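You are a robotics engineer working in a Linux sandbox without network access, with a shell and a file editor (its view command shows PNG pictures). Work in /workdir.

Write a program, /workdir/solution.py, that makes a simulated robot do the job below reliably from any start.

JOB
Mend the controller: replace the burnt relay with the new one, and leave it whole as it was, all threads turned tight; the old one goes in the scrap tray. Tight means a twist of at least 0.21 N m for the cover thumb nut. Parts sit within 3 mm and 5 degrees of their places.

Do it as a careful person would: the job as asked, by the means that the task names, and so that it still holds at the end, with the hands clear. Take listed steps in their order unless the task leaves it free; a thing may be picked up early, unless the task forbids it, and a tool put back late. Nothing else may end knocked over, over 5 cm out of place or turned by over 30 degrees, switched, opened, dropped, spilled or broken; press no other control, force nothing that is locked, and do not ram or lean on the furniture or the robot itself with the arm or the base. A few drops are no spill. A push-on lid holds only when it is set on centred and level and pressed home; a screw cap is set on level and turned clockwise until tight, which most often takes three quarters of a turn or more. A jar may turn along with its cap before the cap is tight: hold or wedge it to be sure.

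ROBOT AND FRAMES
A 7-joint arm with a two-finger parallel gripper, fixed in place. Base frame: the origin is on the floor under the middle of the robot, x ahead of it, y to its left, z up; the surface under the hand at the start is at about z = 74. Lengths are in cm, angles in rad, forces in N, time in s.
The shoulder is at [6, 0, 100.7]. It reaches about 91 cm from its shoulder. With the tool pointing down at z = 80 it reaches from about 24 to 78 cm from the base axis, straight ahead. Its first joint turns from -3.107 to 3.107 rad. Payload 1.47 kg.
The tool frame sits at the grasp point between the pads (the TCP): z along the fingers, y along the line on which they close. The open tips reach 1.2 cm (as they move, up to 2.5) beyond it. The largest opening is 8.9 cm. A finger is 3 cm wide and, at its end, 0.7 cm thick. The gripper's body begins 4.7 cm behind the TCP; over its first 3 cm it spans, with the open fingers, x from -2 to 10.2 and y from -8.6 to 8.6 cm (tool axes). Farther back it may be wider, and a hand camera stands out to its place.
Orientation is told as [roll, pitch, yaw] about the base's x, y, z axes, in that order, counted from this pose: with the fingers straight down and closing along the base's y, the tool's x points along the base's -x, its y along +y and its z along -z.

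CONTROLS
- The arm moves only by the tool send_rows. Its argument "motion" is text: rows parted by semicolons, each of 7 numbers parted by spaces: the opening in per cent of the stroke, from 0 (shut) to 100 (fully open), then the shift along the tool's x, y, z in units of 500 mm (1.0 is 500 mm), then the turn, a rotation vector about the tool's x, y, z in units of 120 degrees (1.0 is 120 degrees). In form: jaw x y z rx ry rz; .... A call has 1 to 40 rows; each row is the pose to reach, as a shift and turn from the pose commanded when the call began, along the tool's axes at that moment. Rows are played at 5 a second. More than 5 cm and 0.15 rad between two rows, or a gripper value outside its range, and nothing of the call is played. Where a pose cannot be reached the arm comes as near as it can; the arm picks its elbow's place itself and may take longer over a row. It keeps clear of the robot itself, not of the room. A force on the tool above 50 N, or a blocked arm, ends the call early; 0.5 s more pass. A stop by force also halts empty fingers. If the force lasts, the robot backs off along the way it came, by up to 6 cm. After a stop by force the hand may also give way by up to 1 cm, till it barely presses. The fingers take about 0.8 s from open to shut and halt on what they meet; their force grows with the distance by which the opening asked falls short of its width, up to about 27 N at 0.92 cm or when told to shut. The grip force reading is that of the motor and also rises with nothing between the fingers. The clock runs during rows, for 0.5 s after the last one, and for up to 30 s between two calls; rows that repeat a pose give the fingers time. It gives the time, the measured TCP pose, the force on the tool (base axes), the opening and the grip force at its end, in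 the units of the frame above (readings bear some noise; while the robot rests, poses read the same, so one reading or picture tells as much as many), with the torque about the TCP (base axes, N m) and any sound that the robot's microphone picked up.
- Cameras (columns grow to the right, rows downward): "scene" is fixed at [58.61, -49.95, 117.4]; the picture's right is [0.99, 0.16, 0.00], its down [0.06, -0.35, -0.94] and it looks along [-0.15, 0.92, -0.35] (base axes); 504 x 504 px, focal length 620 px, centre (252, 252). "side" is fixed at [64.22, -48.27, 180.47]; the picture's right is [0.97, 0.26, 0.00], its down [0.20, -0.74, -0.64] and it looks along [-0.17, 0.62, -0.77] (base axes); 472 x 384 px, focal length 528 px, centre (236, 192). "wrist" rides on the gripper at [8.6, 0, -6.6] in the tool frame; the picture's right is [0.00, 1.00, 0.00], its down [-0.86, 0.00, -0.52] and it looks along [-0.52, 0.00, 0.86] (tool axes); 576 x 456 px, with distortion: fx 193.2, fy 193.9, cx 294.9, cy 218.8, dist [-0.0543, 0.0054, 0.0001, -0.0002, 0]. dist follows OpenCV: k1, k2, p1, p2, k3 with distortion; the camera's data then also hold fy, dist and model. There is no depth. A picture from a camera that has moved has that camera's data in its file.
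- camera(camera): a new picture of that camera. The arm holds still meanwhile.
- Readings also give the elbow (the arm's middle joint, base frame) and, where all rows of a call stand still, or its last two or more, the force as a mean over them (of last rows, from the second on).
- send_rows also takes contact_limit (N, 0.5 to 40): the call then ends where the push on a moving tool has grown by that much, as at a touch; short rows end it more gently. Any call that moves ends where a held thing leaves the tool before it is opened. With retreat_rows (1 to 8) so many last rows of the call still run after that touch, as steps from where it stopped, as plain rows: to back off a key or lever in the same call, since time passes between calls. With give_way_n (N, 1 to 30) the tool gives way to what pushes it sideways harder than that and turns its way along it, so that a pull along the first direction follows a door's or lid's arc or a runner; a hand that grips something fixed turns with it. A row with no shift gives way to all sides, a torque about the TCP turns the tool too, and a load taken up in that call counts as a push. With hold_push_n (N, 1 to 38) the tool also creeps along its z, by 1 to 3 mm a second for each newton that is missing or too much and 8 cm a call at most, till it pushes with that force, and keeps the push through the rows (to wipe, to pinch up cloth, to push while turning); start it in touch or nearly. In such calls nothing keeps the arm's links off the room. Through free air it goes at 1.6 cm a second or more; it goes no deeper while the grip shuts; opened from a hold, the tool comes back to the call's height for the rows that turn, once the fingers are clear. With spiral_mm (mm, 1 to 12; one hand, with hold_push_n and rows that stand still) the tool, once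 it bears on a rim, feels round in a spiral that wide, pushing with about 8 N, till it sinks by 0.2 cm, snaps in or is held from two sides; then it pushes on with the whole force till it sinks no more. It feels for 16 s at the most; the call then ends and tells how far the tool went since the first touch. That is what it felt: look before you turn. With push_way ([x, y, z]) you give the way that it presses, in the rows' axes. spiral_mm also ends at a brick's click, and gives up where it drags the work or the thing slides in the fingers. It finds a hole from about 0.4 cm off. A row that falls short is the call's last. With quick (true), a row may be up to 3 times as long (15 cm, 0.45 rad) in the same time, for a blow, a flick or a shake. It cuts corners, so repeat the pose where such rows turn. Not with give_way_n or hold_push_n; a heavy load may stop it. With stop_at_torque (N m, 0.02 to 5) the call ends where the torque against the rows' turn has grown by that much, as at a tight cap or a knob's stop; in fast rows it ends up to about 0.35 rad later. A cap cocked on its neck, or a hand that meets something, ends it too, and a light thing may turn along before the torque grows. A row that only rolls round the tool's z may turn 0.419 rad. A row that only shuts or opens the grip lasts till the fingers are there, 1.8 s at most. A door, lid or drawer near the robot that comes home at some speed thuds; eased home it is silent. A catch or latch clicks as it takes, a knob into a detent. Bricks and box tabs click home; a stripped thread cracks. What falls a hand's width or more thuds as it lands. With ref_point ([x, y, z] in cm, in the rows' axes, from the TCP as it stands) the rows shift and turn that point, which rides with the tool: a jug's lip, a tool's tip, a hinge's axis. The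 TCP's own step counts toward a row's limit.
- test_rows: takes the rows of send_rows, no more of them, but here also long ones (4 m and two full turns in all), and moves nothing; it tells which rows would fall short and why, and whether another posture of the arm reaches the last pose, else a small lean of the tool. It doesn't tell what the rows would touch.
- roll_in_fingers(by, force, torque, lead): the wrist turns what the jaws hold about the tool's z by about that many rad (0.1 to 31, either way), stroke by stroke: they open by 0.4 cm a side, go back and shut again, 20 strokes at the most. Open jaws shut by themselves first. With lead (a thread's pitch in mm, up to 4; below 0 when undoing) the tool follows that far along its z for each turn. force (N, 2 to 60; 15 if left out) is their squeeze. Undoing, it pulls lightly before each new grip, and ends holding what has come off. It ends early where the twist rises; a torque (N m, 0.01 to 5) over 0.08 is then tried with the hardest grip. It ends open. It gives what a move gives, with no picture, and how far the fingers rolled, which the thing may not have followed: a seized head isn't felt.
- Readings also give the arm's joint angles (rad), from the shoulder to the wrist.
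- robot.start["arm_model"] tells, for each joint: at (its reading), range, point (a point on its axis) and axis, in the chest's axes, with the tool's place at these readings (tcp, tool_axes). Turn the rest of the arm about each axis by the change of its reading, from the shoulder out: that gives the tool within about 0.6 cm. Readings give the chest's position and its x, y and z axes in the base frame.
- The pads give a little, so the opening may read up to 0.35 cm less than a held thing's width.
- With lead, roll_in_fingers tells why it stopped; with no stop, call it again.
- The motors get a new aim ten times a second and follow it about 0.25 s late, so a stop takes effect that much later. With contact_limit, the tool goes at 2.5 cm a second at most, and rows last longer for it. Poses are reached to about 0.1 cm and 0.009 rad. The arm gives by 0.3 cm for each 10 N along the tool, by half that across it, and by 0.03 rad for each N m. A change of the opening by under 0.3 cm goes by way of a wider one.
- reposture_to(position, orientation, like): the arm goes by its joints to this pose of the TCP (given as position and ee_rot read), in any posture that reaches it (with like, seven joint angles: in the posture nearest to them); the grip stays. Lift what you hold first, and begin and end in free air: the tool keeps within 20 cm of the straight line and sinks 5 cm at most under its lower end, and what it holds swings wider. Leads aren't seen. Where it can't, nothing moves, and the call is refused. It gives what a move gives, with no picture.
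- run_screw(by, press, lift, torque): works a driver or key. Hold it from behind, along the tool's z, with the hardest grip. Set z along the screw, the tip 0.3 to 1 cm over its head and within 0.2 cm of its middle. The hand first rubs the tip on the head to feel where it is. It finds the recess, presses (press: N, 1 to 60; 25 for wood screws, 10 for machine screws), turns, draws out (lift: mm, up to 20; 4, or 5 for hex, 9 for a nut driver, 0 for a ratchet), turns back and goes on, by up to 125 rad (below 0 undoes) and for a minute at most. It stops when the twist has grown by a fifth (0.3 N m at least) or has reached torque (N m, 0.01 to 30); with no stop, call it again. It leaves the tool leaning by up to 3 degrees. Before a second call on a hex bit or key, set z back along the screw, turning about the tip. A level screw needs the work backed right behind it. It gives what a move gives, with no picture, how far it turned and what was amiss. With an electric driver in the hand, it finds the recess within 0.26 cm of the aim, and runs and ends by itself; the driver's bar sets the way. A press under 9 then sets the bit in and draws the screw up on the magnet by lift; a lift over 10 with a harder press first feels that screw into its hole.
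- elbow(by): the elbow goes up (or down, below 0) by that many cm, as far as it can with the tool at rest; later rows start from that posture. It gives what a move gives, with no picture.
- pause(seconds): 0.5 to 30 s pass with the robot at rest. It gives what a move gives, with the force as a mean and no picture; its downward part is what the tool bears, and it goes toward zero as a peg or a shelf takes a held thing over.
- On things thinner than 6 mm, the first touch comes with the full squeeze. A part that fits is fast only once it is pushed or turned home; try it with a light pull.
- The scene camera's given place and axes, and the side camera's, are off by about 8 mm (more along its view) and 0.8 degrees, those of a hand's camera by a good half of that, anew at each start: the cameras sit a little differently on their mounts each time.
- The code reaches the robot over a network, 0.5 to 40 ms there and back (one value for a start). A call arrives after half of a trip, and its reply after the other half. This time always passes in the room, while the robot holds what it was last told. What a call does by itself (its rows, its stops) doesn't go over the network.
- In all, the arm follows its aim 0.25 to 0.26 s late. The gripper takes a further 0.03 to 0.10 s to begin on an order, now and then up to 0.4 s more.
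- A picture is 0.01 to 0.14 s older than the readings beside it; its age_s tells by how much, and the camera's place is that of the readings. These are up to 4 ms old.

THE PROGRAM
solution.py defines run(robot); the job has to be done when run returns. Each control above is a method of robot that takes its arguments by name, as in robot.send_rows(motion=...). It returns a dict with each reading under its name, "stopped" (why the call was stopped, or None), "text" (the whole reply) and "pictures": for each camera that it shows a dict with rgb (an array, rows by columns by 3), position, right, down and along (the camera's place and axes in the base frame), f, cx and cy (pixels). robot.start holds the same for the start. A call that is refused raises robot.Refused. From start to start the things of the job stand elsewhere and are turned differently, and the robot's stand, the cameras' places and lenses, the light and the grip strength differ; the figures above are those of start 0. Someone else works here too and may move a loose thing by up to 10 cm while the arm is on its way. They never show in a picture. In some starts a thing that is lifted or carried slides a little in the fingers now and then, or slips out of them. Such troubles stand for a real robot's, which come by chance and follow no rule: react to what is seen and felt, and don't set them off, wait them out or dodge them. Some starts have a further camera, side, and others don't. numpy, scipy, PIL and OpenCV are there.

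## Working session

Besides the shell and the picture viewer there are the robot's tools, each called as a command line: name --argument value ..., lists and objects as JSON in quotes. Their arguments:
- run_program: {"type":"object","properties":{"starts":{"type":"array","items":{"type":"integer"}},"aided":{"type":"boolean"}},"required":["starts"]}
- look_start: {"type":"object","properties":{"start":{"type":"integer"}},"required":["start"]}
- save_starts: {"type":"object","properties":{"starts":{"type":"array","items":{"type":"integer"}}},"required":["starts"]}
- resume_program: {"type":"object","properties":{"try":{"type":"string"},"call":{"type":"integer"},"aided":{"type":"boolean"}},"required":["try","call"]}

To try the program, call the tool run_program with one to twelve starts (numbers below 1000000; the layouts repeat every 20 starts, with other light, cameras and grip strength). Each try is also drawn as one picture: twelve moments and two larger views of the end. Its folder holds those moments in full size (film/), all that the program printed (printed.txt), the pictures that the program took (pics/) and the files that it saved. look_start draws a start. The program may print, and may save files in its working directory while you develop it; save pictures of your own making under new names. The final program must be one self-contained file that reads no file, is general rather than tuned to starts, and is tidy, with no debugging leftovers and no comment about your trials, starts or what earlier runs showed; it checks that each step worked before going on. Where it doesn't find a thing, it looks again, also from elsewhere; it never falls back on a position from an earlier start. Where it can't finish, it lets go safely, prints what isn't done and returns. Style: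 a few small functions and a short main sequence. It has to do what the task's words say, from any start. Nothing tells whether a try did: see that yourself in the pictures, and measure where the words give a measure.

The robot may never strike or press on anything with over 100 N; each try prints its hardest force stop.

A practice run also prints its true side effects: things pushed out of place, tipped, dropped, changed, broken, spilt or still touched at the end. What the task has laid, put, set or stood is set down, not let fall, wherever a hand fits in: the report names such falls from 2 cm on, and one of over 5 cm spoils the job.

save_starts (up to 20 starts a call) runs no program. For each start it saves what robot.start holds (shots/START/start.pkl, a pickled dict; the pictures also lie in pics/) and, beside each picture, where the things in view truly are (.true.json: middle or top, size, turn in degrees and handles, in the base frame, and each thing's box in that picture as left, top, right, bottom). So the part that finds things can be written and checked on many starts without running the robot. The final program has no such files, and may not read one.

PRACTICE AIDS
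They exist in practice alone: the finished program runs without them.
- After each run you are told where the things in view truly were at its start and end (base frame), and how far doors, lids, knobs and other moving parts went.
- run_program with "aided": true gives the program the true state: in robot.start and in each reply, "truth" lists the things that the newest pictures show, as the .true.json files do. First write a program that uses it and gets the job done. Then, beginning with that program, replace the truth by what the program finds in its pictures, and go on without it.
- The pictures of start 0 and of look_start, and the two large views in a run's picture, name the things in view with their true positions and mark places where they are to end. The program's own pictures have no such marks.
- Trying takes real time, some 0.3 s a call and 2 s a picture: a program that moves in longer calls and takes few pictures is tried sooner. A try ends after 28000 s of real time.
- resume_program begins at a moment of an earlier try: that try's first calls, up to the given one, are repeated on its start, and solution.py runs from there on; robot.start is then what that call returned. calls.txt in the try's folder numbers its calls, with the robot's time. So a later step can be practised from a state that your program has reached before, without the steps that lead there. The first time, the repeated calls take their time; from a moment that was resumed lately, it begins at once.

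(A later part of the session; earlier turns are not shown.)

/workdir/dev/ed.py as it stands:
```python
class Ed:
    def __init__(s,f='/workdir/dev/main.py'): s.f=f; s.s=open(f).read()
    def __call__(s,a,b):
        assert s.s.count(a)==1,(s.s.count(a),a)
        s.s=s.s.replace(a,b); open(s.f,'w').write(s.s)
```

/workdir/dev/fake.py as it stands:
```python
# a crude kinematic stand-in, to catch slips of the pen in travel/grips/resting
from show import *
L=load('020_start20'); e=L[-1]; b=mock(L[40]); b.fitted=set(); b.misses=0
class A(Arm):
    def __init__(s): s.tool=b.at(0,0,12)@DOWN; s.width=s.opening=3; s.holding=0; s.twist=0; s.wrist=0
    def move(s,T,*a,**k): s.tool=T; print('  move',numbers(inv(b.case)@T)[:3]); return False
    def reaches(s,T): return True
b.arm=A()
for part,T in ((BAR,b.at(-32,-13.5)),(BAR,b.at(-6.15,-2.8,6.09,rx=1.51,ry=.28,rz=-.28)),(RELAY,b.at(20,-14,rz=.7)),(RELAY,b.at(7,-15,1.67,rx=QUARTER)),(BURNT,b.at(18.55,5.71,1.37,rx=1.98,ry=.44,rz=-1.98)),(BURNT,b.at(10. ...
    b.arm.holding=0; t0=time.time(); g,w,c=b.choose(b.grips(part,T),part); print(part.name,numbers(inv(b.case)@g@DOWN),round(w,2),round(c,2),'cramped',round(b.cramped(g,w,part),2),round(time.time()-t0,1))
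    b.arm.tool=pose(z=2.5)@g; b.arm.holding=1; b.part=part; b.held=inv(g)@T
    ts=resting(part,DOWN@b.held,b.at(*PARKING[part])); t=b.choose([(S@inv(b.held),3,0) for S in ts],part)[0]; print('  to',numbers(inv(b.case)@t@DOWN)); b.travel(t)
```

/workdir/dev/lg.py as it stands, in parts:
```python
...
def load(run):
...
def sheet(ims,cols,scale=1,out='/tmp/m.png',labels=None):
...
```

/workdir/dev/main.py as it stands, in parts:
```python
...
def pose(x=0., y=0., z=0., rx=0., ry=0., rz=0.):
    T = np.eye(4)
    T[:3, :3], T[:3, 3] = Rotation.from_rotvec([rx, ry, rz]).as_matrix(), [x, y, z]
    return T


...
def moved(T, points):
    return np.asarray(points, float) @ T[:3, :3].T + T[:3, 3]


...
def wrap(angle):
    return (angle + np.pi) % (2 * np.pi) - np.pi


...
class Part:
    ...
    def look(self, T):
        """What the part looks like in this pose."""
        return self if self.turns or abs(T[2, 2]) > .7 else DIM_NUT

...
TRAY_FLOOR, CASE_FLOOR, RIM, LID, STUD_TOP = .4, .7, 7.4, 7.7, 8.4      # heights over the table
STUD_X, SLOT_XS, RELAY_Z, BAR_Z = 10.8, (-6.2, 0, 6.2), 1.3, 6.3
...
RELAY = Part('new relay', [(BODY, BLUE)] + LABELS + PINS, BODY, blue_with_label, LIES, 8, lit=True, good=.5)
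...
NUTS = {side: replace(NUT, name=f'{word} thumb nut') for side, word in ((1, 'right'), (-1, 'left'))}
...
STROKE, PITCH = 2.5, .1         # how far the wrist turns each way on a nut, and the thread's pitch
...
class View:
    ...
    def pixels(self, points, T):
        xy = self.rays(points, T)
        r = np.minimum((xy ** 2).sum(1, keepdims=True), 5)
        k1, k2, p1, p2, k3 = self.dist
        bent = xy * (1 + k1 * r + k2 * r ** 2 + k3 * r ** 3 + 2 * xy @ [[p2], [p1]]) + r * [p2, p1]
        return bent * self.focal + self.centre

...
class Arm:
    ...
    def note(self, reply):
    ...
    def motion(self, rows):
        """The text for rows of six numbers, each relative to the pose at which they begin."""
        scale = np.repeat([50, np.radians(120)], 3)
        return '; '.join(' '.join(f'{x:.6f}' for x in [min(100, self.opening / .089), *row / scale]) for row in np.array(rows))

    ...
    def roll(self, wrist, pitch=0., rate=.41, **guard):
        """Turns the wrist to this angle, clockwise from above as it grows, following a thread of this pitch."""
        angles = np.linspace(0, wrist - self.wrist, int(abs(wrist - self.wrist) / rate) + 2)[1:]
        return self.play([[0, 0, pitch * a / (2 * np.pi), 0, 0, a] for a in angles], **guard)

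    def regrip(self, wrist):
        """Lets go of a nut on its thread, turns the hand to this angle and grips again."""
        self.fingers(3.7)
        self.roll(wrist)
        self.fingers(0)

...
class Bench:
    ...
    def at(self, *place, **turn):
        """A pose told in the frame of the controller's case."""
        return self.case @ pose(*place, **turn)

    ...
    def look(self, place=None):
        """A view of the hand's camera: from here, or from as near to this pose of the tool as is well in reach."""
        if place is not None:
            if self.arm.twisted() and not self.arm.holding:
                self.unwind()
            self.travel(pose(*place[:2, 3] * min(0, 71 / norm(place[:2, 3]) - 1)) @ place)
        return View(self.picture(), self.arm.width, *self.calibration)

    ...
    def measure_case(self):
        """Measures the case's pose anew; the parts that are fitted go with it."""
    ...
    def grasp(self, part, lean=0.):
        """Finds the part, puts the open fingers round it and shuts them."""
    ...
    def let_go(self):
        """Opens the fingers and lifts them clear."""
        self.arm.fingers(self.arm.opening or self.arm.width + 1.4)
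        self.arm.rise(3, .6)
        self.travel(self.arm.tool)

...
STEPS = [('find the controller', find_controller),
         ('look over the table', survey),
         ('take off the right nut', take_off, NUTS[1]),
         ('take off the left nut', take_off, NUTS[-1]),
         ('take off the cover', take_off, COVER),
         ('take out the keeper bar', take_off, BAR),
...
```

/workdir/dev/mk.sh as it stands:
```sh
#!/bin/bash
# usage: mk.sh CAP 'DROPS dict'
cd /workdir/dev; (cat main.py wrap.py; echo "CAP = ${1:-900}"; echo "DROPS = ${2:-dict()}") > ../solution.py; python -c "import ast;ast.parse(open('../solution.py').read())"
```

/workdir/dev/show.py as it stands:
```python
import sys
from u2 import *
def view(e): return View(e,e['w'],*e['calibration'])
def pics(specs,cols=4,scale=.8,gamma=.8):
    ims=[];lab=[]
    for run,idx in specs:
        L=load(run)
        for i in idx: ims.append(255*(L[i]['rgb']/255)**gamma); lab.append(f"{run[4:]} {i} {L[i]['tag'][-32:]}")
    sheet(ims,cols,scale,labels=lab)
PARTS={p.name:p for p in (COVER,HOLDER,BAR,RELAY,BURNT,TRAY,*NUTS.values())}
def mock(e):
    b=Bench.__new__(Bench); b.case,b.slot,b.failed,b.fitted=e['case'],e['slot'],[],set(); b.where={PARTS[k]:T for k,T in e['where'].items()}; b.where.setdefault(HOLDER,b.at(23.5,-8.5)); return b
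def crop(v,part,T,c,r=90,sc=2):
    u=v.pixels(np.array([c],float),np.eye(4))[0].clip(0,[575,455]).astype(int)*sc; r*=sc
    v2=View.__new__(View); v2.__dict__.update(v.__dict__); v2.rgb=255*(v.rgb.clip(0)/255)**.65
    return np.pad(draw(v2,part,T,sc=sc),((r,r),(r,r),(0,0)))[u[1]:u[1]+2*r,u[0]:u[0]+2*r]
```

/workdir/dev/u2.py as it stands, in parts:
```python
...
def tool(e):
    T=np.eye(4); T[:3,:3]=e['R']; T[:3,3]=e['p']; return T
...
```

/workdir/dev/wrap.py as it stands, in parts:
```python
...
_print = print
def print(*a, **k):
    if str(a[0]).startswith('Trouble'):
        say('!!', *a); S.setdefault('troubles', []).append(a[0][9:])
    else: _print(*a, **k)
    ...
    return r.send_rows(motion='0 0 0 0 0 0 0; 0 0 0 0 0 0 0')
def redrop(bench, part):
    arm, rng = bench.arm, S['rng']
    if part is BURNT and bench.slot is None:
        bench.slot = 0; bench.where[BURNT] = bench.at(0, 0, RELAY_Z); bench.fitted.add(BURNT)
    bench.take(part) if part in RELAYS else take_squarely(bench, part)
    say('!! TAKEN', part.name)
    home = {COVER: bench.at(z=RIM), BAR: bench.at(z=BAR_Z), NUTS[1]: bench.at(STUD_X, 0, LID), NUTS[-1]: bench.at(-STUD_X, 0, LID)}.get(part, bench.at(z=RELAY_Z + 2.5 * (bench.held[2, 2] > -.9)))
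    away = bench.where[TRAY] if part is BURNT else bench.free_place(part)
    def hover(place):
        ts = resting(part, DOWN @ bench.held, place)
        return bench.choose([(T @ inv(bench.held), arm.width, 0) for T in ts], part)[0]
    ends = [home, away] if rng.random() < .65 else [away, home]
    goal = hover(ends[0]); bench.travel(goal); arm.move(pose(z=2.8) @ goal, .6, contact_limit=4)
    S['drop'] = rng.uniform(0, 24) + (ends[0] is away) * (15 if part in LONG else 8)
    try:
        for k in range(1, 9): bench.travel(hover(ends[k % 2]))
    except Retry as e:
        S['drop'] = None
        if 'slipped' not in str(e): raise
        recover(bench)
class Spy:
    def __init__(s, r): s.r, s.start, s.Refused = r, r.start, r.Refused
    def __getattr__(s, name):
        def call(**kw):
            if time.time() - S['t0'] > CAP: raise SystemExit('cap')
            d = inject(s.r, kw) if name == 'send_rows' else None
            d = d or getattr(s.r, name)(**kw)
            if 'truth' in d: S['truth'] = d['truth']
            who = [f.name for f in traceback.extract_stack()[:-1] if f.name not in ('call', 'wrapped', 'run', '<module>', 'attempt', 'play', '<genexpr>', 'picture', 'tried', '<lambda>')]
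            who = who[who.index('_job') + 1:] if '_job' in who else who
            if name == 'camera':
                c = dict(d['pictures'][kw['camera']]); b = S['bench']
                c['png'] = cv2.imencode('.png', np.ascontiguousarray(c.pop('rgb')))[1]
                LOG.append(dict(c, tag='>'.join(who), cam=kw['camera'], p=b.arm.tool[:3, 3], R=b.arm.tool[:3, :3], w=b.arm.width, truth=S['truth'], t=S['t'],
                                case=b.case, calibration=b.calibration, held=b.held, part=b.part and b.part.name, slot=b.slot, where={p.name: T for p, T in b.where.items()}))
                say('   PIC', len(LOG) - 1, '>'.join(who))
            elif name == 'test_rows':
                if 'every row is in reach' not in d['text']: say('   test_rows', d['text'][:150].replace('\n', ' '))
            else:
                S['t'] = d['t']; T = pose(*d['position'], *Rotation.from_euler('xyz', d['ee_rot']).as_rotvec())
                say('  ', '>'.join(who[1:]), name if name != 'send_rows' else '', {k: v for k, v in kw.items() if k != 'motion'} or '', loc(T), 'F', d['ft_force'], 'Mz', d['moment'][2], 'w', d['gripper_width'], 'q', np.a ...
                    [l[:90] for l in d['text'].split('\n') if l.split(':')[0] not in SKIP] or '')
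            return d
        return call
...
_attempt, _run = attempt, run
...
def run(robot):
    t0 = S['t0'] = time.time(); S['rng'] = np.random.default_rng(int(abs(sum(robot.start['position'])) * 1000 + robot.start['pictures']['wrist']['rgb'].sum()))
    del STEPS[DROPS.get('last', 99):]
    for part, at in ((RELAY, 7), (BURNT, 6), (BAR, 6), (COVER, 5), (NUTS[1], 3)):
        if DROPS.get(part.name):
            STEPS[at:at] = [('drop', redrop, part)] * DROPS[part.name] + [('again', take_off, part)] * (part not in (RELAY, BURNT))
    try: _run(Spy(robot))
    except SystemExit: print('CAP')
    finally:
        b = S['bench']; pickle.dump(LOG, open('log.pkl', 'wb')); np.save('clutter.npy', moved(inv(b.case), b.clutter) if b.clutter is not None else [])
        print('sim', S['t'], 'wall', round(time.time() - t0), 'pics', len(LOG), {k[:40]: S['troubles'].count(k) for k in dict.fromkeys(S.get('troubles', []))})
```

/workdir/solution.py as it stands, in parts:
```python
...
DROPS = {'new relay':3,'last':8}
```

```bash
cd /workdir/dev; export OMP_NUM_THREADS=1; grep -h "roll_in_fingers" ../runs/0*/trace.txt | grep -o "stopped: .*" | sort | uniq -c; cat > e.py <<'E'
from ed import Ed
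sub=Ed('wrap.py')
sub("class Spy:","""def torque(bench, side):
    arm = bench.arm; bench.grasp(NUTS[side]); arm.regrip(0); out = []
    def yaw(d): return min((t for t in S['truth'] if t['name'] == 'cover thumb nut'), key=lambda t: norm(t['centre'] - arm.tool[:3, 3]))['yaw']
    for k in range(14):
        d = bench.robot.send_rows(motion=arm.motion([[0, 0, 0, 0, 0, .012]] * 3)); arm.note(d); bench.look()
        out.append((round(abs(d['moment'][2]), 2), round(yaw(d))))
        if out[-1][0] > .3: break
    _print('torque', side, out[0], out[-3:]); bench.let_go()
class Spy:""")
sub("    try: _run(Spy(robot))","    if DROPS.get('torque'): STEPS.append(('torque', torque, 1 if S['rng'].random() < .5 else -1))\n    try: _run(Spy(robot))")
sub("def redrop(bench, part):\n    arm, rng = bench.arm, S['rng']\n","def redrop(bench, part):\n    arm, rng = bench.arm, S['rng']\n    if part is RELAY: bench.measure_case()\n")
E
python e.py; python fake.py | head -3; ./mk.sh 2600 "{'torque':1}"
```

```text
     79 stopped: the twist at the wrist rose to the torque asked for']
keeper bar [-33.5  -13.5    2.64   0.    -0.     0.  ] 2.2 0.0 cramped 0.0 0.1
  to [-33.5  -13.5    2.64   0.    -0.     0.  ]
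  move [-33.5  -13.5    5.34]
```

run_program --starts '[71,72,73,74,75,76,77,79,80,81,82,98]' --aided true

```text
start 71: the program ran to its end; ended at 864 s after 521 calls; force stops 0; side effects: none; picture: runs/024_start71/film.png
truly, at the start (base frame, cm): controller cover middle [43.8, 1.2, 82.7], turned -90.0 degrees; relay middle [30.1, -30.6, 76.5], turned 180.0 degrees; cover thumb nut middle [43.8, 12.0, 82.4], turned -90.0 degrees; cover thumb nut middle [43.8, -9.6, 82.4], turned -90.0 degrees; scrap tray top [46.7, -21.9, 74.4], turned -110.0 degrees; kiln controller middle [43.8, 1.2, 78.2], turned -90.0 degrees; leaflet middle [68.6, 8.9, 87.3], turned -98.0 degrees
truly, at the end (base frame, cm): controller cover middle [43.7, 1.1, 82.7], turned -90.0 degrees; relay middle [43.8, 1.2, 77.8], turned 90.0 degrees; cover thumb nut middle [43.8, 12.0, 82.4], turned 14.0 degrees; cover thumb nut middle [43.8, -9.6, 82.4], turned 11.0 degrees; burnt relay middle [46.7, -21.9, 76.9], turned 160.0 degrees; scrap tray top [46.7, -21.9, 74.4], turned -110.0 degrees; kiln controller middle [43.8, 1.2, 78.2], turned -90.0 degrees; leaflet middle [68.6, 8.9, 87.3], turned -98.0 degrees; scrap tray middle [46.7, -21.9, 75.5], turned -110.0 degrees; spares holder middle [35.3, -22.3, 75.1], turned -90.0 degrees
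torque -1 (0.25, 14) [(0.09, 14), (0.09, 14), (0.11, 14)]
The controller is mended.
sim 864.0 wall 1302 pics 92 {}

start 72: the program ran to its end; ended at 984 s after 587 calls; force stops 0; side effects: none; picture: runs/024_start72/film.png
truly, at the start (base frame, cm): controller cover middle [44.3, 31.8, 82.7], turned -45.0 degrees; relay middle [42.2, 14.3, 76.5], turned -142.0 degrees; cover thumb nut middle [36.6, 39.5, 82.4], turned -45.0 degrees; cover thumb nut middle [51.9, 24.2, 82.4], turned -45.0 degrees; scrap tray top [66.2, 18.4, 74.4], turned -45.0 degrees; kiln controller middle [44.3, 31.8, 78.2], turned -45.0 degrees; leaflet middle [65.4, 43.7, 87.3], turned -48.0 degrees
truly, at the end (base frame, cm): controller cover middle [44.2, 31.7, 82.7], turned -45.0 degrees; relay middle [44.2, 31.9, 77.8], turned 135.0 degrees; cover thumb nut middle [36.6, 39.5, 82.4], turned -18.0 degrees; cover thumb nut middle [51.9, 24.2, 82.4], turned -49.0 degrees; burnt relay middle [66.2, 18.0, 76.1], turned -180.0 degrees; scrap tray top [66.2, 18.4, 74.4], turned -45.0 degrees; kiln controller middle [44.3, 31.8, 78.2], turned -45.0 degrees; leaflet middle [65.4, 43.7, 87.3], turned -48.0 degrees; spares holder middle [54.9, 9.2, 75.1], turned -45.0 degrees; scrap tray middle [66.2, 18.4, 75.5], turned -45.0 degrees
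torque -1 (0.22, -18) [(0.22, -18), (0.31, -18)]
The controller is mended.
sim 983.9 wall 1360 pics 96 {'it slipped out of the fingers': 3}

start 73: the program ran to its end; ended at 879 s after 537 calls; force stops 0; side effects: none; picture: runs/024_start73/film.png
truly, at the start (base frame, cm): controller cover middle [44.3, 31.8, 82.7], turned -45.0 degrees; relay middle [42.7, 13.0, 76.5], turned -113.0 degrees; cover thumb nut middle [36.6, 39.5, 82.4], turned -45.0 degrees; cover thumb nut middle [51.9, 24.2, 82.4], turned -45.0 degrees; scrap tray top [62.6, 18.7, 74.4], turned -107.0 degrees
truly, at the end (base frame, cm): controller cover middle [44.2, 31.8, 82.7], turned -45.0 degrees; relay middle [44.3, 31.8, 77.8], turned -45.0 degrees; cover thumb nut middle [36.6, 39.4, 82.4], turned 30.0 degrees; cover thumb nut middle [51.9, 24.2, 82.4], turned -169.0 degrees; burnt relay middle [62.6, 18.8, 76.9], turned -17.0 degrees; scrap tray top [62.6, 18.7, 74.4], turned -107.0 degrees; kiln controller middle [44.3, 31.8, 78.2], turned -45.0 degrees; leaflet middle [57.9, 55.6, 87.3], turned -54.0 degrees; scrap tray middle [62.6, 18.7, 75.5], turned -107.0 degrees; spares holder middle [54.9, 9.2, 75.1], turned -45.0 degrees
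torque -1 (0.04, 31) [(0.15, 30), (0.03, 30), (0.11, 30)]
The controller is mended.
sim 878.7 wall 1262 pics 93 {}

start 74: the program ran to its end; ended at 912 s after 573 calls; force stops 0; side effects: none; picture: runs/024_start74/film.png
truly, at the start (base frame, cm): controller cover middle [37.2, 31.8, 82.7], turned -45.0 degrees; relay middle [40.0, 6.8, 76.5], turned -179.0 degrees; cover thumb nut middle [29.6, 39.5, 82.4], turned -45.0 degrees; cover thumb nut middle [44.8, 24.2, 82.4], turned -45.0 degrees; scrap tray top [59.1, 18.4, 74.4], turned -45.0 degrees; kiln controller middle [37.2, 31.8, 78.2], turned -45.0 degrees; leaflet middle [49.3, 53.7, 87.3], turned -57.0 degrees
truly, at the end (base frame, cm): controller cover middle [37.0, 31.7, 82.7], turned -45.0 degrees; relay middle [37.1, 31.7, 77.8], turned 135.0 degrees; cover thumb nut middle [29.4, 39.3, 82.4], turned 46.0 degrees; cover thumb nut middle [44.8, 24.2, 82.4], turned -95.0 degrees; burnt relay middle [59.1, 18.4, 76.9], turned -135.0 degrees; scrap tray top [59.1, 18.4, 74.4], turned -45.0 degrees; kiln controller middle [37.1, 31.8, 78.2], turned -45.0 degrees; spares holder middle [47.8, 9.2, 75.1], turned -45.0 degrees; scrap tray middle [59.1, 18.4, 75.5], turned -45.0 degrees; leaflet middle [49.3, 53.7, 87.3], turned -57.0 degrees
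torque 1 (0.23, -94) [(0.15, -95), (0.16, -95), (0.02, -95)]
The controller is mended.
sim 912.1 wall 1354 pics 94 {}

start 75: the program ran to its end; ended at 851 s after 532 calls; force stops 0; side effects: none; picture: runs/024_start75/film.png
truly, at the start (base frame, cm): controller cover middle [33.7, 42.4, 82.7], turned -45.0 degrees; relay middle [53.4, 13.6, 76.5], turned -44.0 degrees; cover thumb nut middle [26.0, 50.1, 82.4], turned -45.0 degrees; cover thumb nut middle [41.3, 34.8, 82.4], turned -45.0 degrees; scrap tray top [55.6, 29.0, 74.4], turned -45.0 degrees
truly, at the end (base frame, cm): controller cover middle [33.6, 42.4, 82.7], turned -45.0 degrees; relay middle [33.7, 42.4, 77.8], turned -45.0 degrees; cover thumb nut middle [26.0, 50.0, 82.4], turned -12.0 degrees; cover thumb nut middle [41.3, 34.8, 82.4], turned 8.0 degrees; burnt relay middle [55.6, 29.1, 76.9], turned 0.0 degrees; scrap tray top [55.6, 29.0, 74.4], turned -45.0 degrees; kiln controller middle [33.6, 42.4, 78.2], turned -45.0 degrees; spares holder middle [44.3, 19.8, 75.1], turned -45.0 degrees; scrap tray middle [55.6, 29.0, 75.5], turned -45.0 degrees; leaflet middle [54.3, 61.3, 87.3], turned -41.0 degrees
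torque 1 (0.11, 10) [(0.21, 8), (0.04, 8), (0.12, 8)]
The controller is mended.
sim 851.1 wall 1223 pics 91 {}

start 76: the program ran to its end; ended at 923 s after 554 calls; force stops 0; side effects: none; picture: runs/024_start76/film.png
truly, at the start (base frame, cm): controller cover middle [37.2, 31.8, 82.7], turned -45.0 degrees; relay middle [66.7, 10.2, 76.5], turned 111.0 degrees; cover thumb nut middle [29.6, 39.5, 82.4], turned -45.0 degrees; cover thumb nut middle [44.8, 24.2, 82.4], turned -45.0 degrees; scrap tray top [59.1, 18.4, 74.4], turned -45.0 degrees; kiln controller middle [37.2, 31.8, 78.2], turned -45.0 degrees; leaflet middle [59.5, 42.4, 87.3], turned -44.0 degrees; scrap tray middle [59.1, 18.4, 75.5], turned -45.0 degrees; spares holder middle [47.8, 9.2, 75.1], turned -45.0 degrees
truly, at the end (base frame, cm): controller cover middle [37.2, 31.7, 82.7], turned -45.0 degrees; relay middle [37.2, 31.8, 77.8], turned 135.0 degrees; cover thumb nut middle [29.6, 39.4, 82.4], turned 47.0 degrees; cover thumb nut middle [44.8, 24.2, 82.4], turned 99.0 degrees; burnt relay middle [59.2, 18.4, 76.9], turned -90.0 degrees; scrap tray top [59.1, 18.4, 74.4], turned -45.0 degrees; kiln controller middle [37.2, 31.8, 78.2], turned -45.0 degrees; spares holder middle [47.8, 9.2, 75.1], turned -45.0 degrees; leaflet middle [59.5, 42.4, 87.3], turned -44.0 degrees; scrap tray middle [59.1, 18.4, 75.5], turned -45.0 degrees
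torque 1 (0.16, 99) [(0.06, 99), (0.17, 99), (0.18, 99)]
The controller is mended.
sim 923.5 wall 1371 pics 95 {'it slipped out of the fingers': 1}

start 77: the program ran to its end; ended at 840 s after 519 calls; force stops 0; side effects: none; picture: runs/024_start77/film.png
truly, at the start (base frame, cm): controller cover middle [33.7, 35.4, 82.7], turned -45.0 degrees; relay middle [41.6, 7.0, 76.5], turned 48.0 degrees; cover thumb nut middle [26.0, 43.0, 82.4], turned -45.0 degrees; cover thumb nut middle [41.3, 27.7, 82.4], turned -45.0 degrees; scrap tray top [55.6, 21.9, 74.4], turned -45.0 degrees; spares holder middle [44.3, 12.7, 75.1], turned -45.0 degrees; kiln controller middle [33.7, 35.4, 78.2], turned -45.0 degrees; scrap tray middle [55.6, 21.9, 75.5], turned -45.0 degrees; leaflet middle [60.2, 44.8, 87.3], turned -36.0 degrees
truly, at the end (base frame, cm): controller cover middle [33.6, 35.4, 82.7], turned -45.0 degrees; relay middle [33.7, 35.4, 77.8], turned 135.0 degrees; cover thumb nut middle [26.0, 43.0, 82.4], turned 29.0 degrees; cover thumb nut middle [41.3, 27.7, 82.4], turned 68.0 degrees; burnt relay middle [55.8, 22.0, 76.9], turned 0.0 degrees; scrap tray top [55.6, 21.9, 74.4], turned -45.0 degrees; kiln controller middle [33.6, 35.4, 78.2], turned -45.0 degrees; spares holder middle [44.3, 12.7, 75.1], turned -45.0 degrees; scrap tray middle [55.6, 21.9, 75.5], turned -45.0 degrees; leaflet middle [60.2, 44.8, 87.3], turned -36.0 degrees
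torque 1 (0.27, 68) [(0.06, 68), (0.09, 68), (0.07, 68)]
The controller is mended.
sim 839.7 wall 1207 pics 91 {}

start 79: the program ran to its end; ended at 860 s after 526 calls; force stops 0; side effects: none; picture: runs/024_start79/film.png
truly, at the start (base frame, cm): controller cover middle [47.8, 35.4, 82.7], turned -45.0 degrees; relay middle [67.4, 11.4, 76.5], turned -112.0 degrees; cover thumb nut middle [40.2, 43.0, 82.4], turned -45.0 degrees; cover thumb nut middle [55.4, 27.7, 82.4], turned -45.0 degrees; scrap tray top [69.7, 21.9, 74.4], turned -45.0 degrees; spares holder middle [58.4, 12.7, 75.1], turned -45.0 degrees; kiln controller middle [47.8, 35.4, 78.2], turned -45.0 degrees; scrap tray middle [69.7, 21.9, 75.5], turned -45.0 degrees
truly, at the end (base frame, cm): controller cover middle [47.8, 35.4, 82.7], turned -45.0 degrees; relay middle [47.8, 35.4, 77.8], turned -45.0 degrees; cover thumb nut middle [40.2, 43.0, 82.4], turned -180.0 degrees; cover thumb nut middle [55.4, 27.7, 82.4], turned 157.0 degrees; burnt relay middle [69.8, 22.0, 76.9], turned -90.0 degrees; scrap tray top [69.7, 21.9, 74.4], turned -45.0 degrees; kiln controller middle [47.8, 35.4, 78.2], turned -45.0 degrees; leaflet middle [60.9, 56.9, 87.3], turned -32.0 degrees; spares holder middle [58.4, 12.7, 75.1], turned -45.0 degrees; scrap tray middle [69.7, 21.9, 75.5], turned -45.0 degrees
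torque -1 (0.06, -180) [(0.07, -180), (0.05, -180), (0.1, -180)]
The controller is mended.
sim 860.3 wall 1275 pics 95 {}

start 80: the program ran to its end; ended at 905 s after 567 calls; force stops 0; side effects: none; picture: runs/024_start80/film.png
truly, at the start (base frame, cm): controller cover middle [44.3, 38.9, 82.7], turned -45.0 degrees; relay middle [68.5, 7.8, 76.5], turned 57.0 degrees; cover thumb nut middle [36.6, 46.5, 82.4], turned -45.0 degrees; cover thumb nut middle [51.9, 31.3, 82.4], turned -45.0 degrees; scrap tray top [66.2, 25.5, 74.4], turned -45.0 degrees; kiln controller middle [44.3, 38.9, 78.2], turned -45.0 degrees
truly, at the end (base frame, cm): controller cover middle [44.2, 39.0, 82.7], turned -45.0 degrees; relay middle [44.2, 38.9, 77.8], turned 135.0 degrees; cover thumb nut middle [36.6, 46.5, 82.4], turned -7.0 degrees; cover thumb nut middle [51.9, 31.3, 82.4], turned 117.0 degrees; burnt relay middle [66.2, 25.6, 76.9], turned 0.0 degrees; scrap tray top [66.2, 25.5, 74.4], turned -45.0 degrees; kiln controller middle [44.2, 38.9, 78.2], turned -45.0 degrees; spares holder middle [54.9, 16.3, 75.1], turned -45.0 degrees; scrap tray middle [66.2, 25.5, 75.5], turned -45.0 degrees; leaflet middle [56.8, 59.6, 87.3], turned -41.0 degrees
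torque 1 (0.16, 117) [(0.3, 117), (0.26, 117), (0.33, 117)]
The controller is mended.
sim 905.0 wall 1306 pics 93 {'it slipped out of the fingers': 1}

start 81: the program ran to its end; ended at 833 s after 505 calls; force stops 0; side effects: none; picture: runs/024_start81/film.png
truly, at the start (base frame, cm): controller cover middle [40.7, 35.4, 82.7], turned -45.0 degrees; relay middle [60.5, 4.7, 76.5], turned -7.0 degrees; cover thumb nut middle [33.1, 43.0, 82.4], turned -45.0 degrees; cover thumb nut middle [48.4, 27.7, 82.4], turned -45.0 degrees; scrap tray top [62.6, 21.9, 74.4], turned -45.0 degrees; spares holder middle [51.3, 12.7, 75.1], turned -45.0 degrees; scrap tray middle [62.6, 21.9, 75.5], turned -45.0 degrees
truly, at the end (base frame, cm): controller cover middle [40.6, 35.4, 82.7], turned -45.0 degrees; relay middle [40.7, 35.3, 77.8], turned -45.0 degrees; cover thumb nut middle [33.1, 43.0, 82.4], turned 32.0 degrees; cover thumb nut middle [48.3, 27.7, 82.4], turned -12.0 degrees; burnt relay middle [62.6, 21.7, 76.9], turned -90.0 degrees; scrap tray top [62.7, 21.9, 74.4], turned -45.0 degrees; kiln controller middle [40.7, 35.4, 78.2], turned -45.0 degrees; spares holder middle [51.3, 12.7, 75.1], turned -45.0 degrees; scrap tray middle [62.7, 21.9, 75.5], turned -45.0 degrees; leaflet middle [62.7, 47.9, 87.3], turned -41.0 degrees
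torque 1 (0.19, -11) [(0.22, -11), (0.29, -12), (0.35, -12)]
The controller is mended.
sim 833.2 wall 1212 pics 81 {}

start 82: the program ran to its end; ended at 878 s after 549 calls; force stops 0; side effects: none; picture: runs/024_start82/film.png
truly, at the start (base frame, cm): controller cover middle [37.2, 38.9, 82.7], turned -45.0 degrees; relay middle [36.6, 18.9, 76.5], turned 129.0 degrees; cover thumb nut middle [29.6, 46.5, 82.4], turned -45.0 degrees; cover thumb nut middle [44.8, 31.3, 82.4], turned -45.0 degrees; scrap tray top [59.1, 25.5, 74.4], turned -45.0 degrees; spares holder middle [47.8, 16.3, 75.1], turned -45.0 degrees; scrap tray middle [59.1, 25.5, 75.5], turned -45.0 degrees; kiln controller middle [37.2, 38.9, 78.2], turned -45.0 degrees
truly, at the end (base frame, cm): controller cover middle [37.1, 38.9, 82.7], turned -45.0 degrees; relay middle [37.1, 38.9, 77.8], turned 135.0 degrees; cover thumb nut middle [29.5, 46.5, 82.4], turned 2.0 degrees; cover thumb nut middle [44.8, 31.3, 82.4], turned 22.0 degrees; burnt relay middle [59.1, 25.5, 76.9], turned 0.0 degrees; scrap tray top [59.1, 25.5, 74.4], turned -45.0 degrees; kiln controller middle [37.1, 38.9, 78.2], turned -45.0 degrees; leaflet middle [45.7, 65.8, 87.3], turned -41.0 degrees; spares holder middle [47.8, 16.3, 75.1], turned -45.0 degrees; scrap tray middle [59.1, 25.5, 75.5], turned -45.0 degrees
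torque -1 (0.25, 3) [(0.22, 2), (0.19, 2), (0.21, 2)]
The controller is mended.
sim 878.0 wall 1330 pics 97 {}

start 98: the program ran to its end; ended at 969 s after 600 calls; force stops 0; side effects: none; picture: runs/024_start98/film.png
truly, at the start (base frame, cm): controller cover middle [47.8, 35.4, 82.7], turned -45.0 degrees; relay middle [53.8, 17.4, 75.7], turned -172.0 degrees; cover thumb nut middle [40.2, 43.0, 82.4], turned -45.0 degrees; cover thumb nut middle [55.4, 27.7, 82.4], turned -45.0 degrees; scrap tray top [66.1, 24.4, 74.4], turned 42.0 degrees; kiln controller middle [47.8, 35.4, 78.2], turned -45.0 degrees
truly, at the end (base frame, cm): controller cover middle [47.9, 35.4, 82.7], turned -45.0 degrees; relay middle [47.9, 35.4, 77.8], turned 135.0 degrees; cover thumb nut middle [40.2, 43.0, 82.4], turned -115.0 degrees; cover thumb nut middle [55.5, 27.7, 82.4], turned 167.0 degrees; burnt relay middle [66.2, 24.4, 76.9], turned -48.0 degrees; scrap tray top [66.1, 24.4, 74.4], turned 42.0 degrees; kiln controller middle [47.8, 35.4, 78.2], turned -45.0 degrees; leaflet middle [65.5, 56.4, 87.3], turned -39.0 degrees; scrap tray middle [66.1, 24.4, 75.5], turned 42.0 degrees; spares holder middle [56.1, 8.9, 75.1], turned -51.0 degrees
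torque -1 (0.14, -115) [(0.02, -115), (0.16, -115), (0.13, -115)]
The controller is mended.
sim 969.5 wall 1437 pics 99 {}
```

```bash
cd /workdir/dev; export OMP_NUM_THREADS=1; cat > e.py <<'E'
from ed import Ed
sub=Ed('wrap.py')
sub("class Spy:","""def curve(bench, side):
    arm = bench.arm; bench.grasp(NUTS[side]); out = []
    def yaw():
        bench.look(); return min((t for t in S['truth'] if t['name'] == 'cover thumb nut'), key=lambda t: norm(t['centre'] - arm.tool[:3, 3]))['yaw']
    y0 = yaw(); arm.regrip(1); arm.roll(.8, PITCH, rate=.1); arm.roll(-.5, PITCH); out.append(('undone', wrap(np.radians(yaw() - y0))))
    for tq in (.1, .15, .2, .25, .3, .3, .3, .35, .4) if side > 0 else (.3, .3, .3, .4, .5):
        arm.note(bench.robot.roll_in_fingers(by=6, lead=1, torque=tq)); txt = arm.text.split('stopped:')[-1][:28] if 'asked for' not in arm.text else ''
        out.append((tq, round(np.degrees(wrap(np.radians(yaw() - y0))), 1), txt))
    _print('curve', side, ' '.join(f'{o[0]}:{o[1]:.1f}{"".join(o[2:])}' for o in out)); bench.let_go()
class Spy:""")
sub("    try: _run(Spy(robot))","    if DROPS.get('curve'): STEPS.extend([('c', curve, 1), ('c', curve, -1)])\n    try: _run(Spy(robot))")
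E
python e.py; ./mk.sh 1500 "{'curve':1,'last':1}"
```

```text
(no output)
```

run_program --starts '[71,75,79,73]' --aided true

```text
start 71: the program ran to its end; ended at 372 s after 92 calls; force stops 0; side effects: none; picture: runs/025_start71/film.png
truly, at the start (base frame, cm): controller cover middle [43.8, 1.2, 82.7], turned -90.0 degrees; relay middle [30.1, -30.6, 76.5], turned 180.0 degrees; cover thumb nut middle [43.8, 12.0, 82.4], turned -90.0 degrees; cover thumb nut middle [43.8, -9.6, 82.4], turned -90.0 degrees; scrap tray top [46.7, -21.9, 74.4], turned -110.0 degrees; kiln controller middle [43.8, 1.2, 78.2], turned -90.0 degrees; leaflet middle [68.6, 8.9, 87.3], turned -98.0 degrees
truly, at the end (base frame, cm): controller cover middle [43.8, 1.2, 82.7], turned -90.0 degrees; relay middle [30.1, -30.6, 76.5], turned 180.0 degrees; cover thumb nut middle [43.8, 12.0, 82.4], turned -112.0 degrees; cover thumb nut middle [43.8, -9.6, 82.4], turned -113.0 degrees; scrap tray top [46.7, -21.9, 74.4], turned -110.0 degrees; kiln controller middle [43.8, 1.2, 78.2], turned -90.0 degrees; leaflet middle [68.6, 8.9, 87.3], turned -98.0 degrees; scrap tray middle [46.7, -21.9, 75.5], turned -110.0 degrees; spares holder middle [35.3, -22.3, 75.1], turned -90.0 degrees
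curve 1 undone:1.5 0.1:15.0 0.15:13.0 0.2:-4.0 0.25:-9.0 0.3:-18.0 0.3:-19.0 0.3:-19.0 0.35:-21.0t: 177.1
position: [43.71, - 0.4:-23.0 it turns too hard, or the s
curve -1 undone:1.0 0.3:-19.0 0.3:-21.0 0.3:-21.0 0.4:-22.0t: 336.7
position: [43.8, 12 0.5:-22.0 it turns too hard, or the s
The controller is mended.
sim 371.7 wall 657 pics 29 {}

start 75: the program ran to its end; ended at 291 s after 95 calls; force stops 0; side effects: none; picture: runs/025_start75/film.png
truly, at the start (base frame, cm): controller cover middle [33.7, 42.4, 82.7], turned -45.0 degrees; relay middle [53.4, 13.6, 76.5], turned -44.0 degrees; cover thumb nut middle [26.0, 50.1, 82.4], turned -45.0 degrees; cover thumb nut middle [41.3, 34.8, 82.4], turned -45.0 degrees; scrap tray top [55.6, 29.0, 74.4], turned -45.0 degrees
truly, at the end (base frame, cm): controller cover middle [33.6, 42.4, 82.7], turned -45.0 degrees; relay middle [53.4, 13.6, 76.5], turned -44.0 degrees; cover thumb nut middle [26.0, 50.0, 82.4], turned -74.0 degrees; cover thumb nut middle [41.3, 34.8, 82.4], turned -71.0 degrees; scrap tray top [55.6, 29.0, 74.4], turned -45.0 degrees; kiln controller middle [33.6, 42.4, 78.2], turned -45.0 degrees; leaflet middle [54.3, 61.3, 87.3], turned -41.0 degrees; spares holder middle [44.3, 19.8, 75.1], turned -45.0 degrees; scrap tray middle [55.6, 29.0, 75.5], turned -45.0 degrees
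curve 1 undone:1.2 0.1:16.0 0.15:12.0 0.2:10.0 0.25:-14.0 0.3:-18.0 0.3:-19.0 0.3:-22.0 0.35:-24.0 0.4:-27.0
curve -1 undone:1.2 0.3:-21.0 0.3:-23.0 0.3:-24.0 0.4:-25.0 0.5:-29.0t: 284.9
position: [26.05, 4
The controller is mended.
sim 291.0 wall 522 pics 29 {}

start 79: the program ran to its end; ended at 363 s after 89 calls; force stops 0; side effects: none; picture: runs/025_start79/film.png
truly, at the start (base frame, cm): controller cover middle [47.8, 35.4, 82.7], turned -45.0 degrees; relay middle [67.4, 11.4, 76.5], turned -112.0 degrees; cover thumb nut middle [40.2, 43.0, 82.4], turned -45.0 degrees; cover thumb nut middle [55.4, 27.7, 82.4], turned -45.0 degrees; scrap tray top [69.7, 21.9, 74.4], turned -45.0 degrees; spares holder middle [58.4, 12.7, 75.1], turned -45.0 degrees; kiln controller middle [47.8, 35.4, 78.2], turned -45.0 degrees; scrap tray middle [69.7, 21.9, 75.5], turned -45.0 degrees
truly, at the end (base frame, cm): controller cover middle [47.8, 35.3, 82.7], turned -45.0 degrees; relay middle [67.4, 11.4, 76.5], turned -112.0 degrees; cover thumb nut middle [40.2, 43.0, 82.4], turned -70.0 degrees; cover thumb nut middle [55.4, 27.7, 82.4], turned -67.0 degrees; scrap tray top [69.7, 21.9, 74.4], turned -45.0 degrees; kiln controller middle [47.8, 35.3, 78.2], turned -45.0 degrees; leaflet middle [60.9, 56.9, 87.3], turned -32.0 degrees; spares holder middle [58.4, 12.7, 75.1], turned -45.0 degrees; scrap tray middle [69.7, 21.9, 75.5], turned -45.0 degrees
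curve 1 undone:1.5 0.1:6.0 0.15:-1.0 0.2:-6.0 0.25:-14.0 0.3:-18.0 0.3:-20.0 0.3:-20.0 0.35:-21.0 0.4:-22.0t: 181.4
position: [55.36, 2
curve -1 undone:1.4 0.3:-21.0 0.3:-22.0 0.3:-22.0 0.4:-24.0t: 318.0
position: [40.15, 4 0.5:-25.0 it turns too hard, or the s
The controller is mended.
sim 362.5 wall 644 pics 29 {}

start 73: the program ran to its end; ended at 277 s after 95 calls; force stops 0; side effects: none; picture: runs/025_start73/film.png
truly, at the start (base frame, cm): controller cover middle [44.3, 31.8, 82.7], turned -45.0 degrees; relay middle [42.7, 13.0, 76.5], turned -113.0 degrees; cover thumb nut middle [36.6, 39.5, 82.4], turned -45.0 degrees; cover thumb nut middle [51.9, 24.2, 82.4], turned -45.0 degrees; scrap tray top [62.6, 18.7, 74.4], turned -107.0 degrees
truly, at the end (base frame, cm): controller cover middle [44.3, 31.8, 82.7], turned -45.0 degrees; relay middle [42.7, 13.0, 76.5], turned -113.0 degrees; cover thumb nut middle [36.6, 39.5, 82.4], turned -71.0 degrees; cover thumb nut middle [51.9, 24.2, 82.4], turned -69.0 degrees; scrap tray top [62.6, 18.7, 74.4], turned -107.0 degrees; kiln controller middle [44.3, 31.8, 78.2], turned -45.0 degrees; leaflet middle [57.9, 55.6, 87.3], turned -54.0 degrees; scrap tray middle [62.6, 18.7, 75.5], turned -107.0 degrees; spares holder middle [54.9, 9.2, 75.1], turned -45.0 degrees
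curve 1 undone:1.4 0.1:5.0 0.15:-2.0 0.2:-5.0 0.25:-11.0 0.3:-15.0 0.3:-19.0 0.3:-22.0 0.35:-23.0 0.4:-24.0
curve -1 undone:1.4 0.3:-20.0 0.3:-24.0 0.3:-25.0 0.4:-26.0 0.5:-26.0
The controller is mended.
sim 277.1 wall 498 pics 29 {}
```

```bash
cd /workdir/dev; grep -h "roll_in_fingers" ../runs/025*/trace.txt | grep -v "asked for" | sed 's/.*\] \[/[/' | cut -c1-300; grep -h "roll_in_fingers" ../runs/025*71/trace.txt | cut -c1-90 | head -12
```

```text
['fingers rolled: 6.004', 'strokes: 5']
['fingers rolled: 5.288', 'strokes: 6', 'stopped: it turns too hard, or the strokes slip, at about 0.39 N m']
['fingers rolled: 6.004', 'strokes: 4']
['fingers rolled: 3.595', 'strokes: 4', 'stopped: it turns too hard, or the strokes slip, at about 0.44 N m']
['fingers rolled: 6.004', 'strokes: 4']
['fingers rolled: 6.004', 'strokes: 3']
['fingers rolled: 6.004', 'strokes: 7']
['fingers rolled: 5.934', 'strokes: 5', 'stopped: it turns too hard, or the strokes slip, at about 0.40 N m']
   68.2     roll_in_fingers {'by': 6, 'lead': 1, 'torque': 0.1} [10.82 -0.01 10.4   0.01  
   79.7     roll_in_fingers {'by': 6, 'lead': 1, 'torque': 0.15} [10.8  -0.01 10.4   0.   
   92.0     roll_in_fingers {'by': 6, 'lead': 1, 'torque': 0.2} [10.79 -0.02 10.4   0.    
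  103.5     roll_in_fingers {'by': 6, 'lead': 1, 'torque': 0.25} [10.78 -0.03 10.4   0.01 
  115.4     roll_in_fingers {'by': 6, 'lead': 1, 'torque': 0.3} [10.75 -0.04 10.4  -0.01  
  126.8     roll_in_fingers {'by': 6, 'lead': 1, 'torque': 0.3} [10.74 -0.04 10.4  -0.01  
  138.3     roll_in_fingers {'by': 6, 'lead': 1, 'torque': 0.3} [10.73 -0.04 10.39 -0.01  
  177.1     roll_in_fingers {'by': 6, 'lead': 1, 'torque': 0.35} [10.8  -0.1  10.3  -0.01 
  226.4     roll_in_fingers {'by': 6, 'lead': 1, 'torque': 0.4} [10.73 -0.06 10.28  0.02  
  272.2     roll_in_fingers {'by': 6, 'lead': 1, 'torque': 0.3} [-10.9   -0.11  10.34  -0.
  283.7     roll_in_fingers {'by': 6, 'lead': 1, 'torque': 0.3} [-10.91  -0.12  10.34   0.
  308.1     roll_in_fingers {'by': 6, 'lead': 1, 'torque': 0.3} [-10.85  -0.09  10.34  -0.
```

```bash
cd /workdir/dev; export OMP_NUM_THREADS=1; cat > e.py <<'E'
from ed import Ed
sub=Ed()
sub('''    def comes_off(self):''','''    def tighten(self):
        """Turns a nut tight; tells whether it bore the twist. Less is asked of fingers that slide on it."""
        for torque in (.3, .25):
            self.note(self.robot.roll_in_fingers(by=6, lead=10 * PITCH, torque=torque))
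            if 'twist' in self.text:
                return True
        return False

    def comes_off(self):''')
sub('''    arm.note(bench.robot.roll_in_fingers(by=6, lead=1, torque=.3))
    tight, seated = 'twist' in arm.text, bench.at(side * STUD_X, 0, LID)
''','''    tight, seated = arm.tighten(), bench.at(side * STUD_X, 0, LID)
''')
E
python e.py; ls ../start0/pics ../runs/024_start80/film; python -c "
from PIL import Image
a=Image.open('../runs/024_start80/film.png'); print(a.size)"
```

```text
../runs/024_start80/film:
00_0s.png
01_35s.png
02_72s.png
03_111s.png
04_158s.png
05_226s.png
06_282s.png
07_396s.png
08_544s.png
09_673s.png
10_790s.png
11_905s.png

../start0/pics:
000_scene.json
000_scene.png
000_side.json
000_side.png
000_wrist.json
000_wrist.png
(1280, 1000)
```

View /workdir/runs/024_start80/film.png

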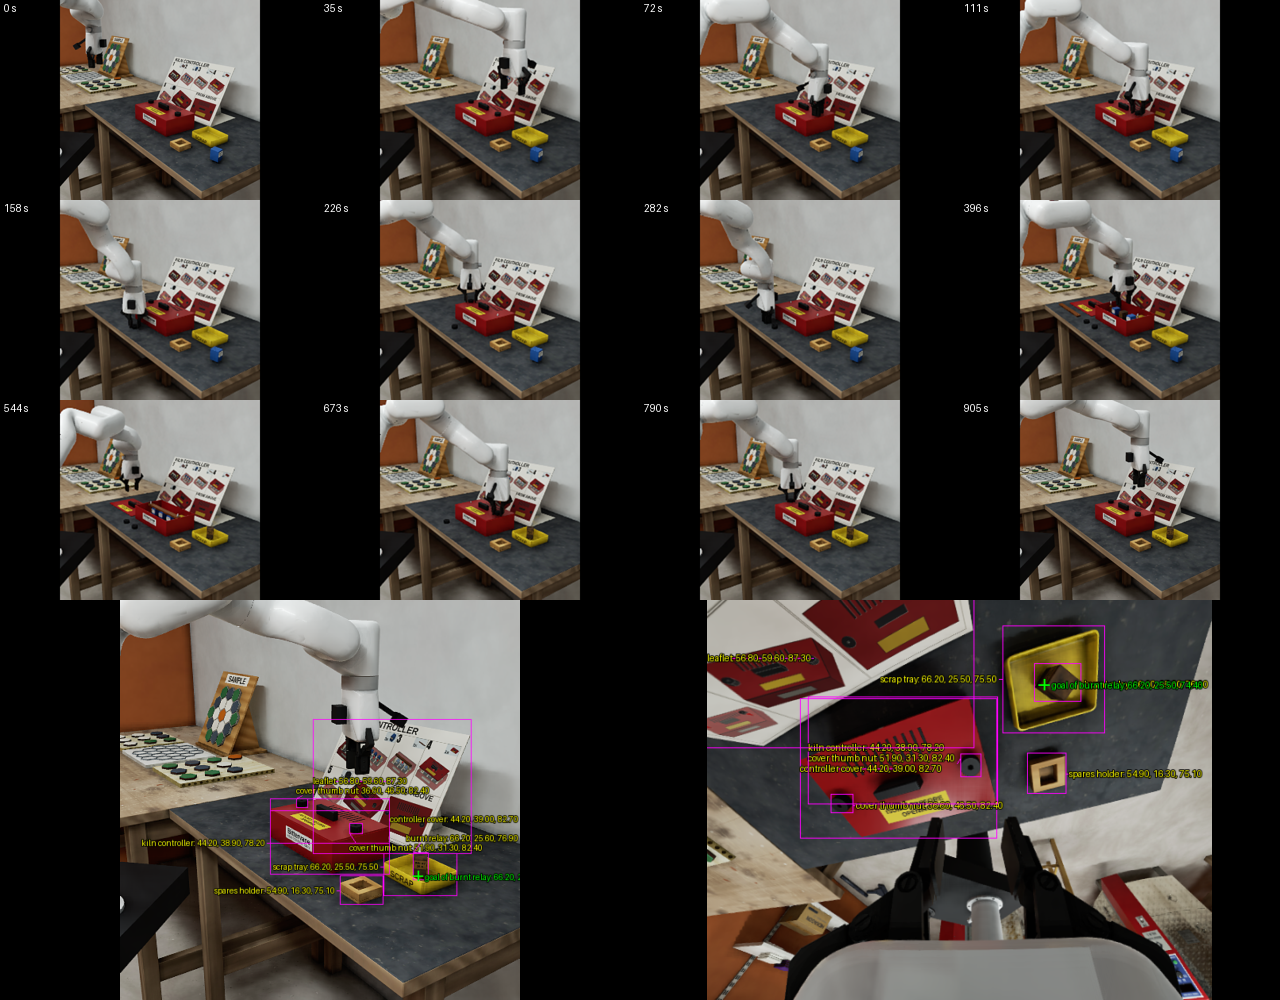

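```bash
cd /workdir/dev; export OMP_NUM_THREADS=1; cat > a.py <<'E'
from show import *
best={}
for run in [f'024_start{s}' for s in (71,72,73,74,75,76,77,79,80,81,82)]+[f'023_start{s}' for s in (60,64,66,69)]:
    L=load(run)
    for e in L:
        if e['cam']!='wrist': continue
        for t in e['truth']:
            if t['name']=='relay' and t['tilt']<2 and abs(t['centre'][2]-76.5)<.1:
                T=pose(*t['centre'],rz=np.radians(t['yaw'])); c=moved(inv(T),e['position']); v=view(e)
                u=v.pixels(np.array([t['centre']]),np.eye(4))[0]
                if not(60<u[0]<516 and 50<u[1]<260): continue
                for k,d in enumerate(([0,1],[0,-1],[1,0],[-1,0])):
                    best.setdefault(k,[]).append((c[:2]@d/norm(c)**3,run,e,u))
ims=[];lab=[]
for k in range(4):
    seen=set()
    for s,run,e,u in sorted(best[k],key=lambda x:-x[0]):
        if run in seen: continue
        seen.add(run); x,y=u.astype(int); ims.append(cv2.resize(255*(e['rgb'][y-45:y+45,x-45:x+45]/255)**.8,None,fx=3,fy=3,interpolation=cv2.INTER_CUBIC)); lab.append(['+y','-y','+x','-x'][k])
        if len(seen)==3: break
sheet(ims,6,1,labels=lab)
E
python a.py
```

```text
(no output)
```

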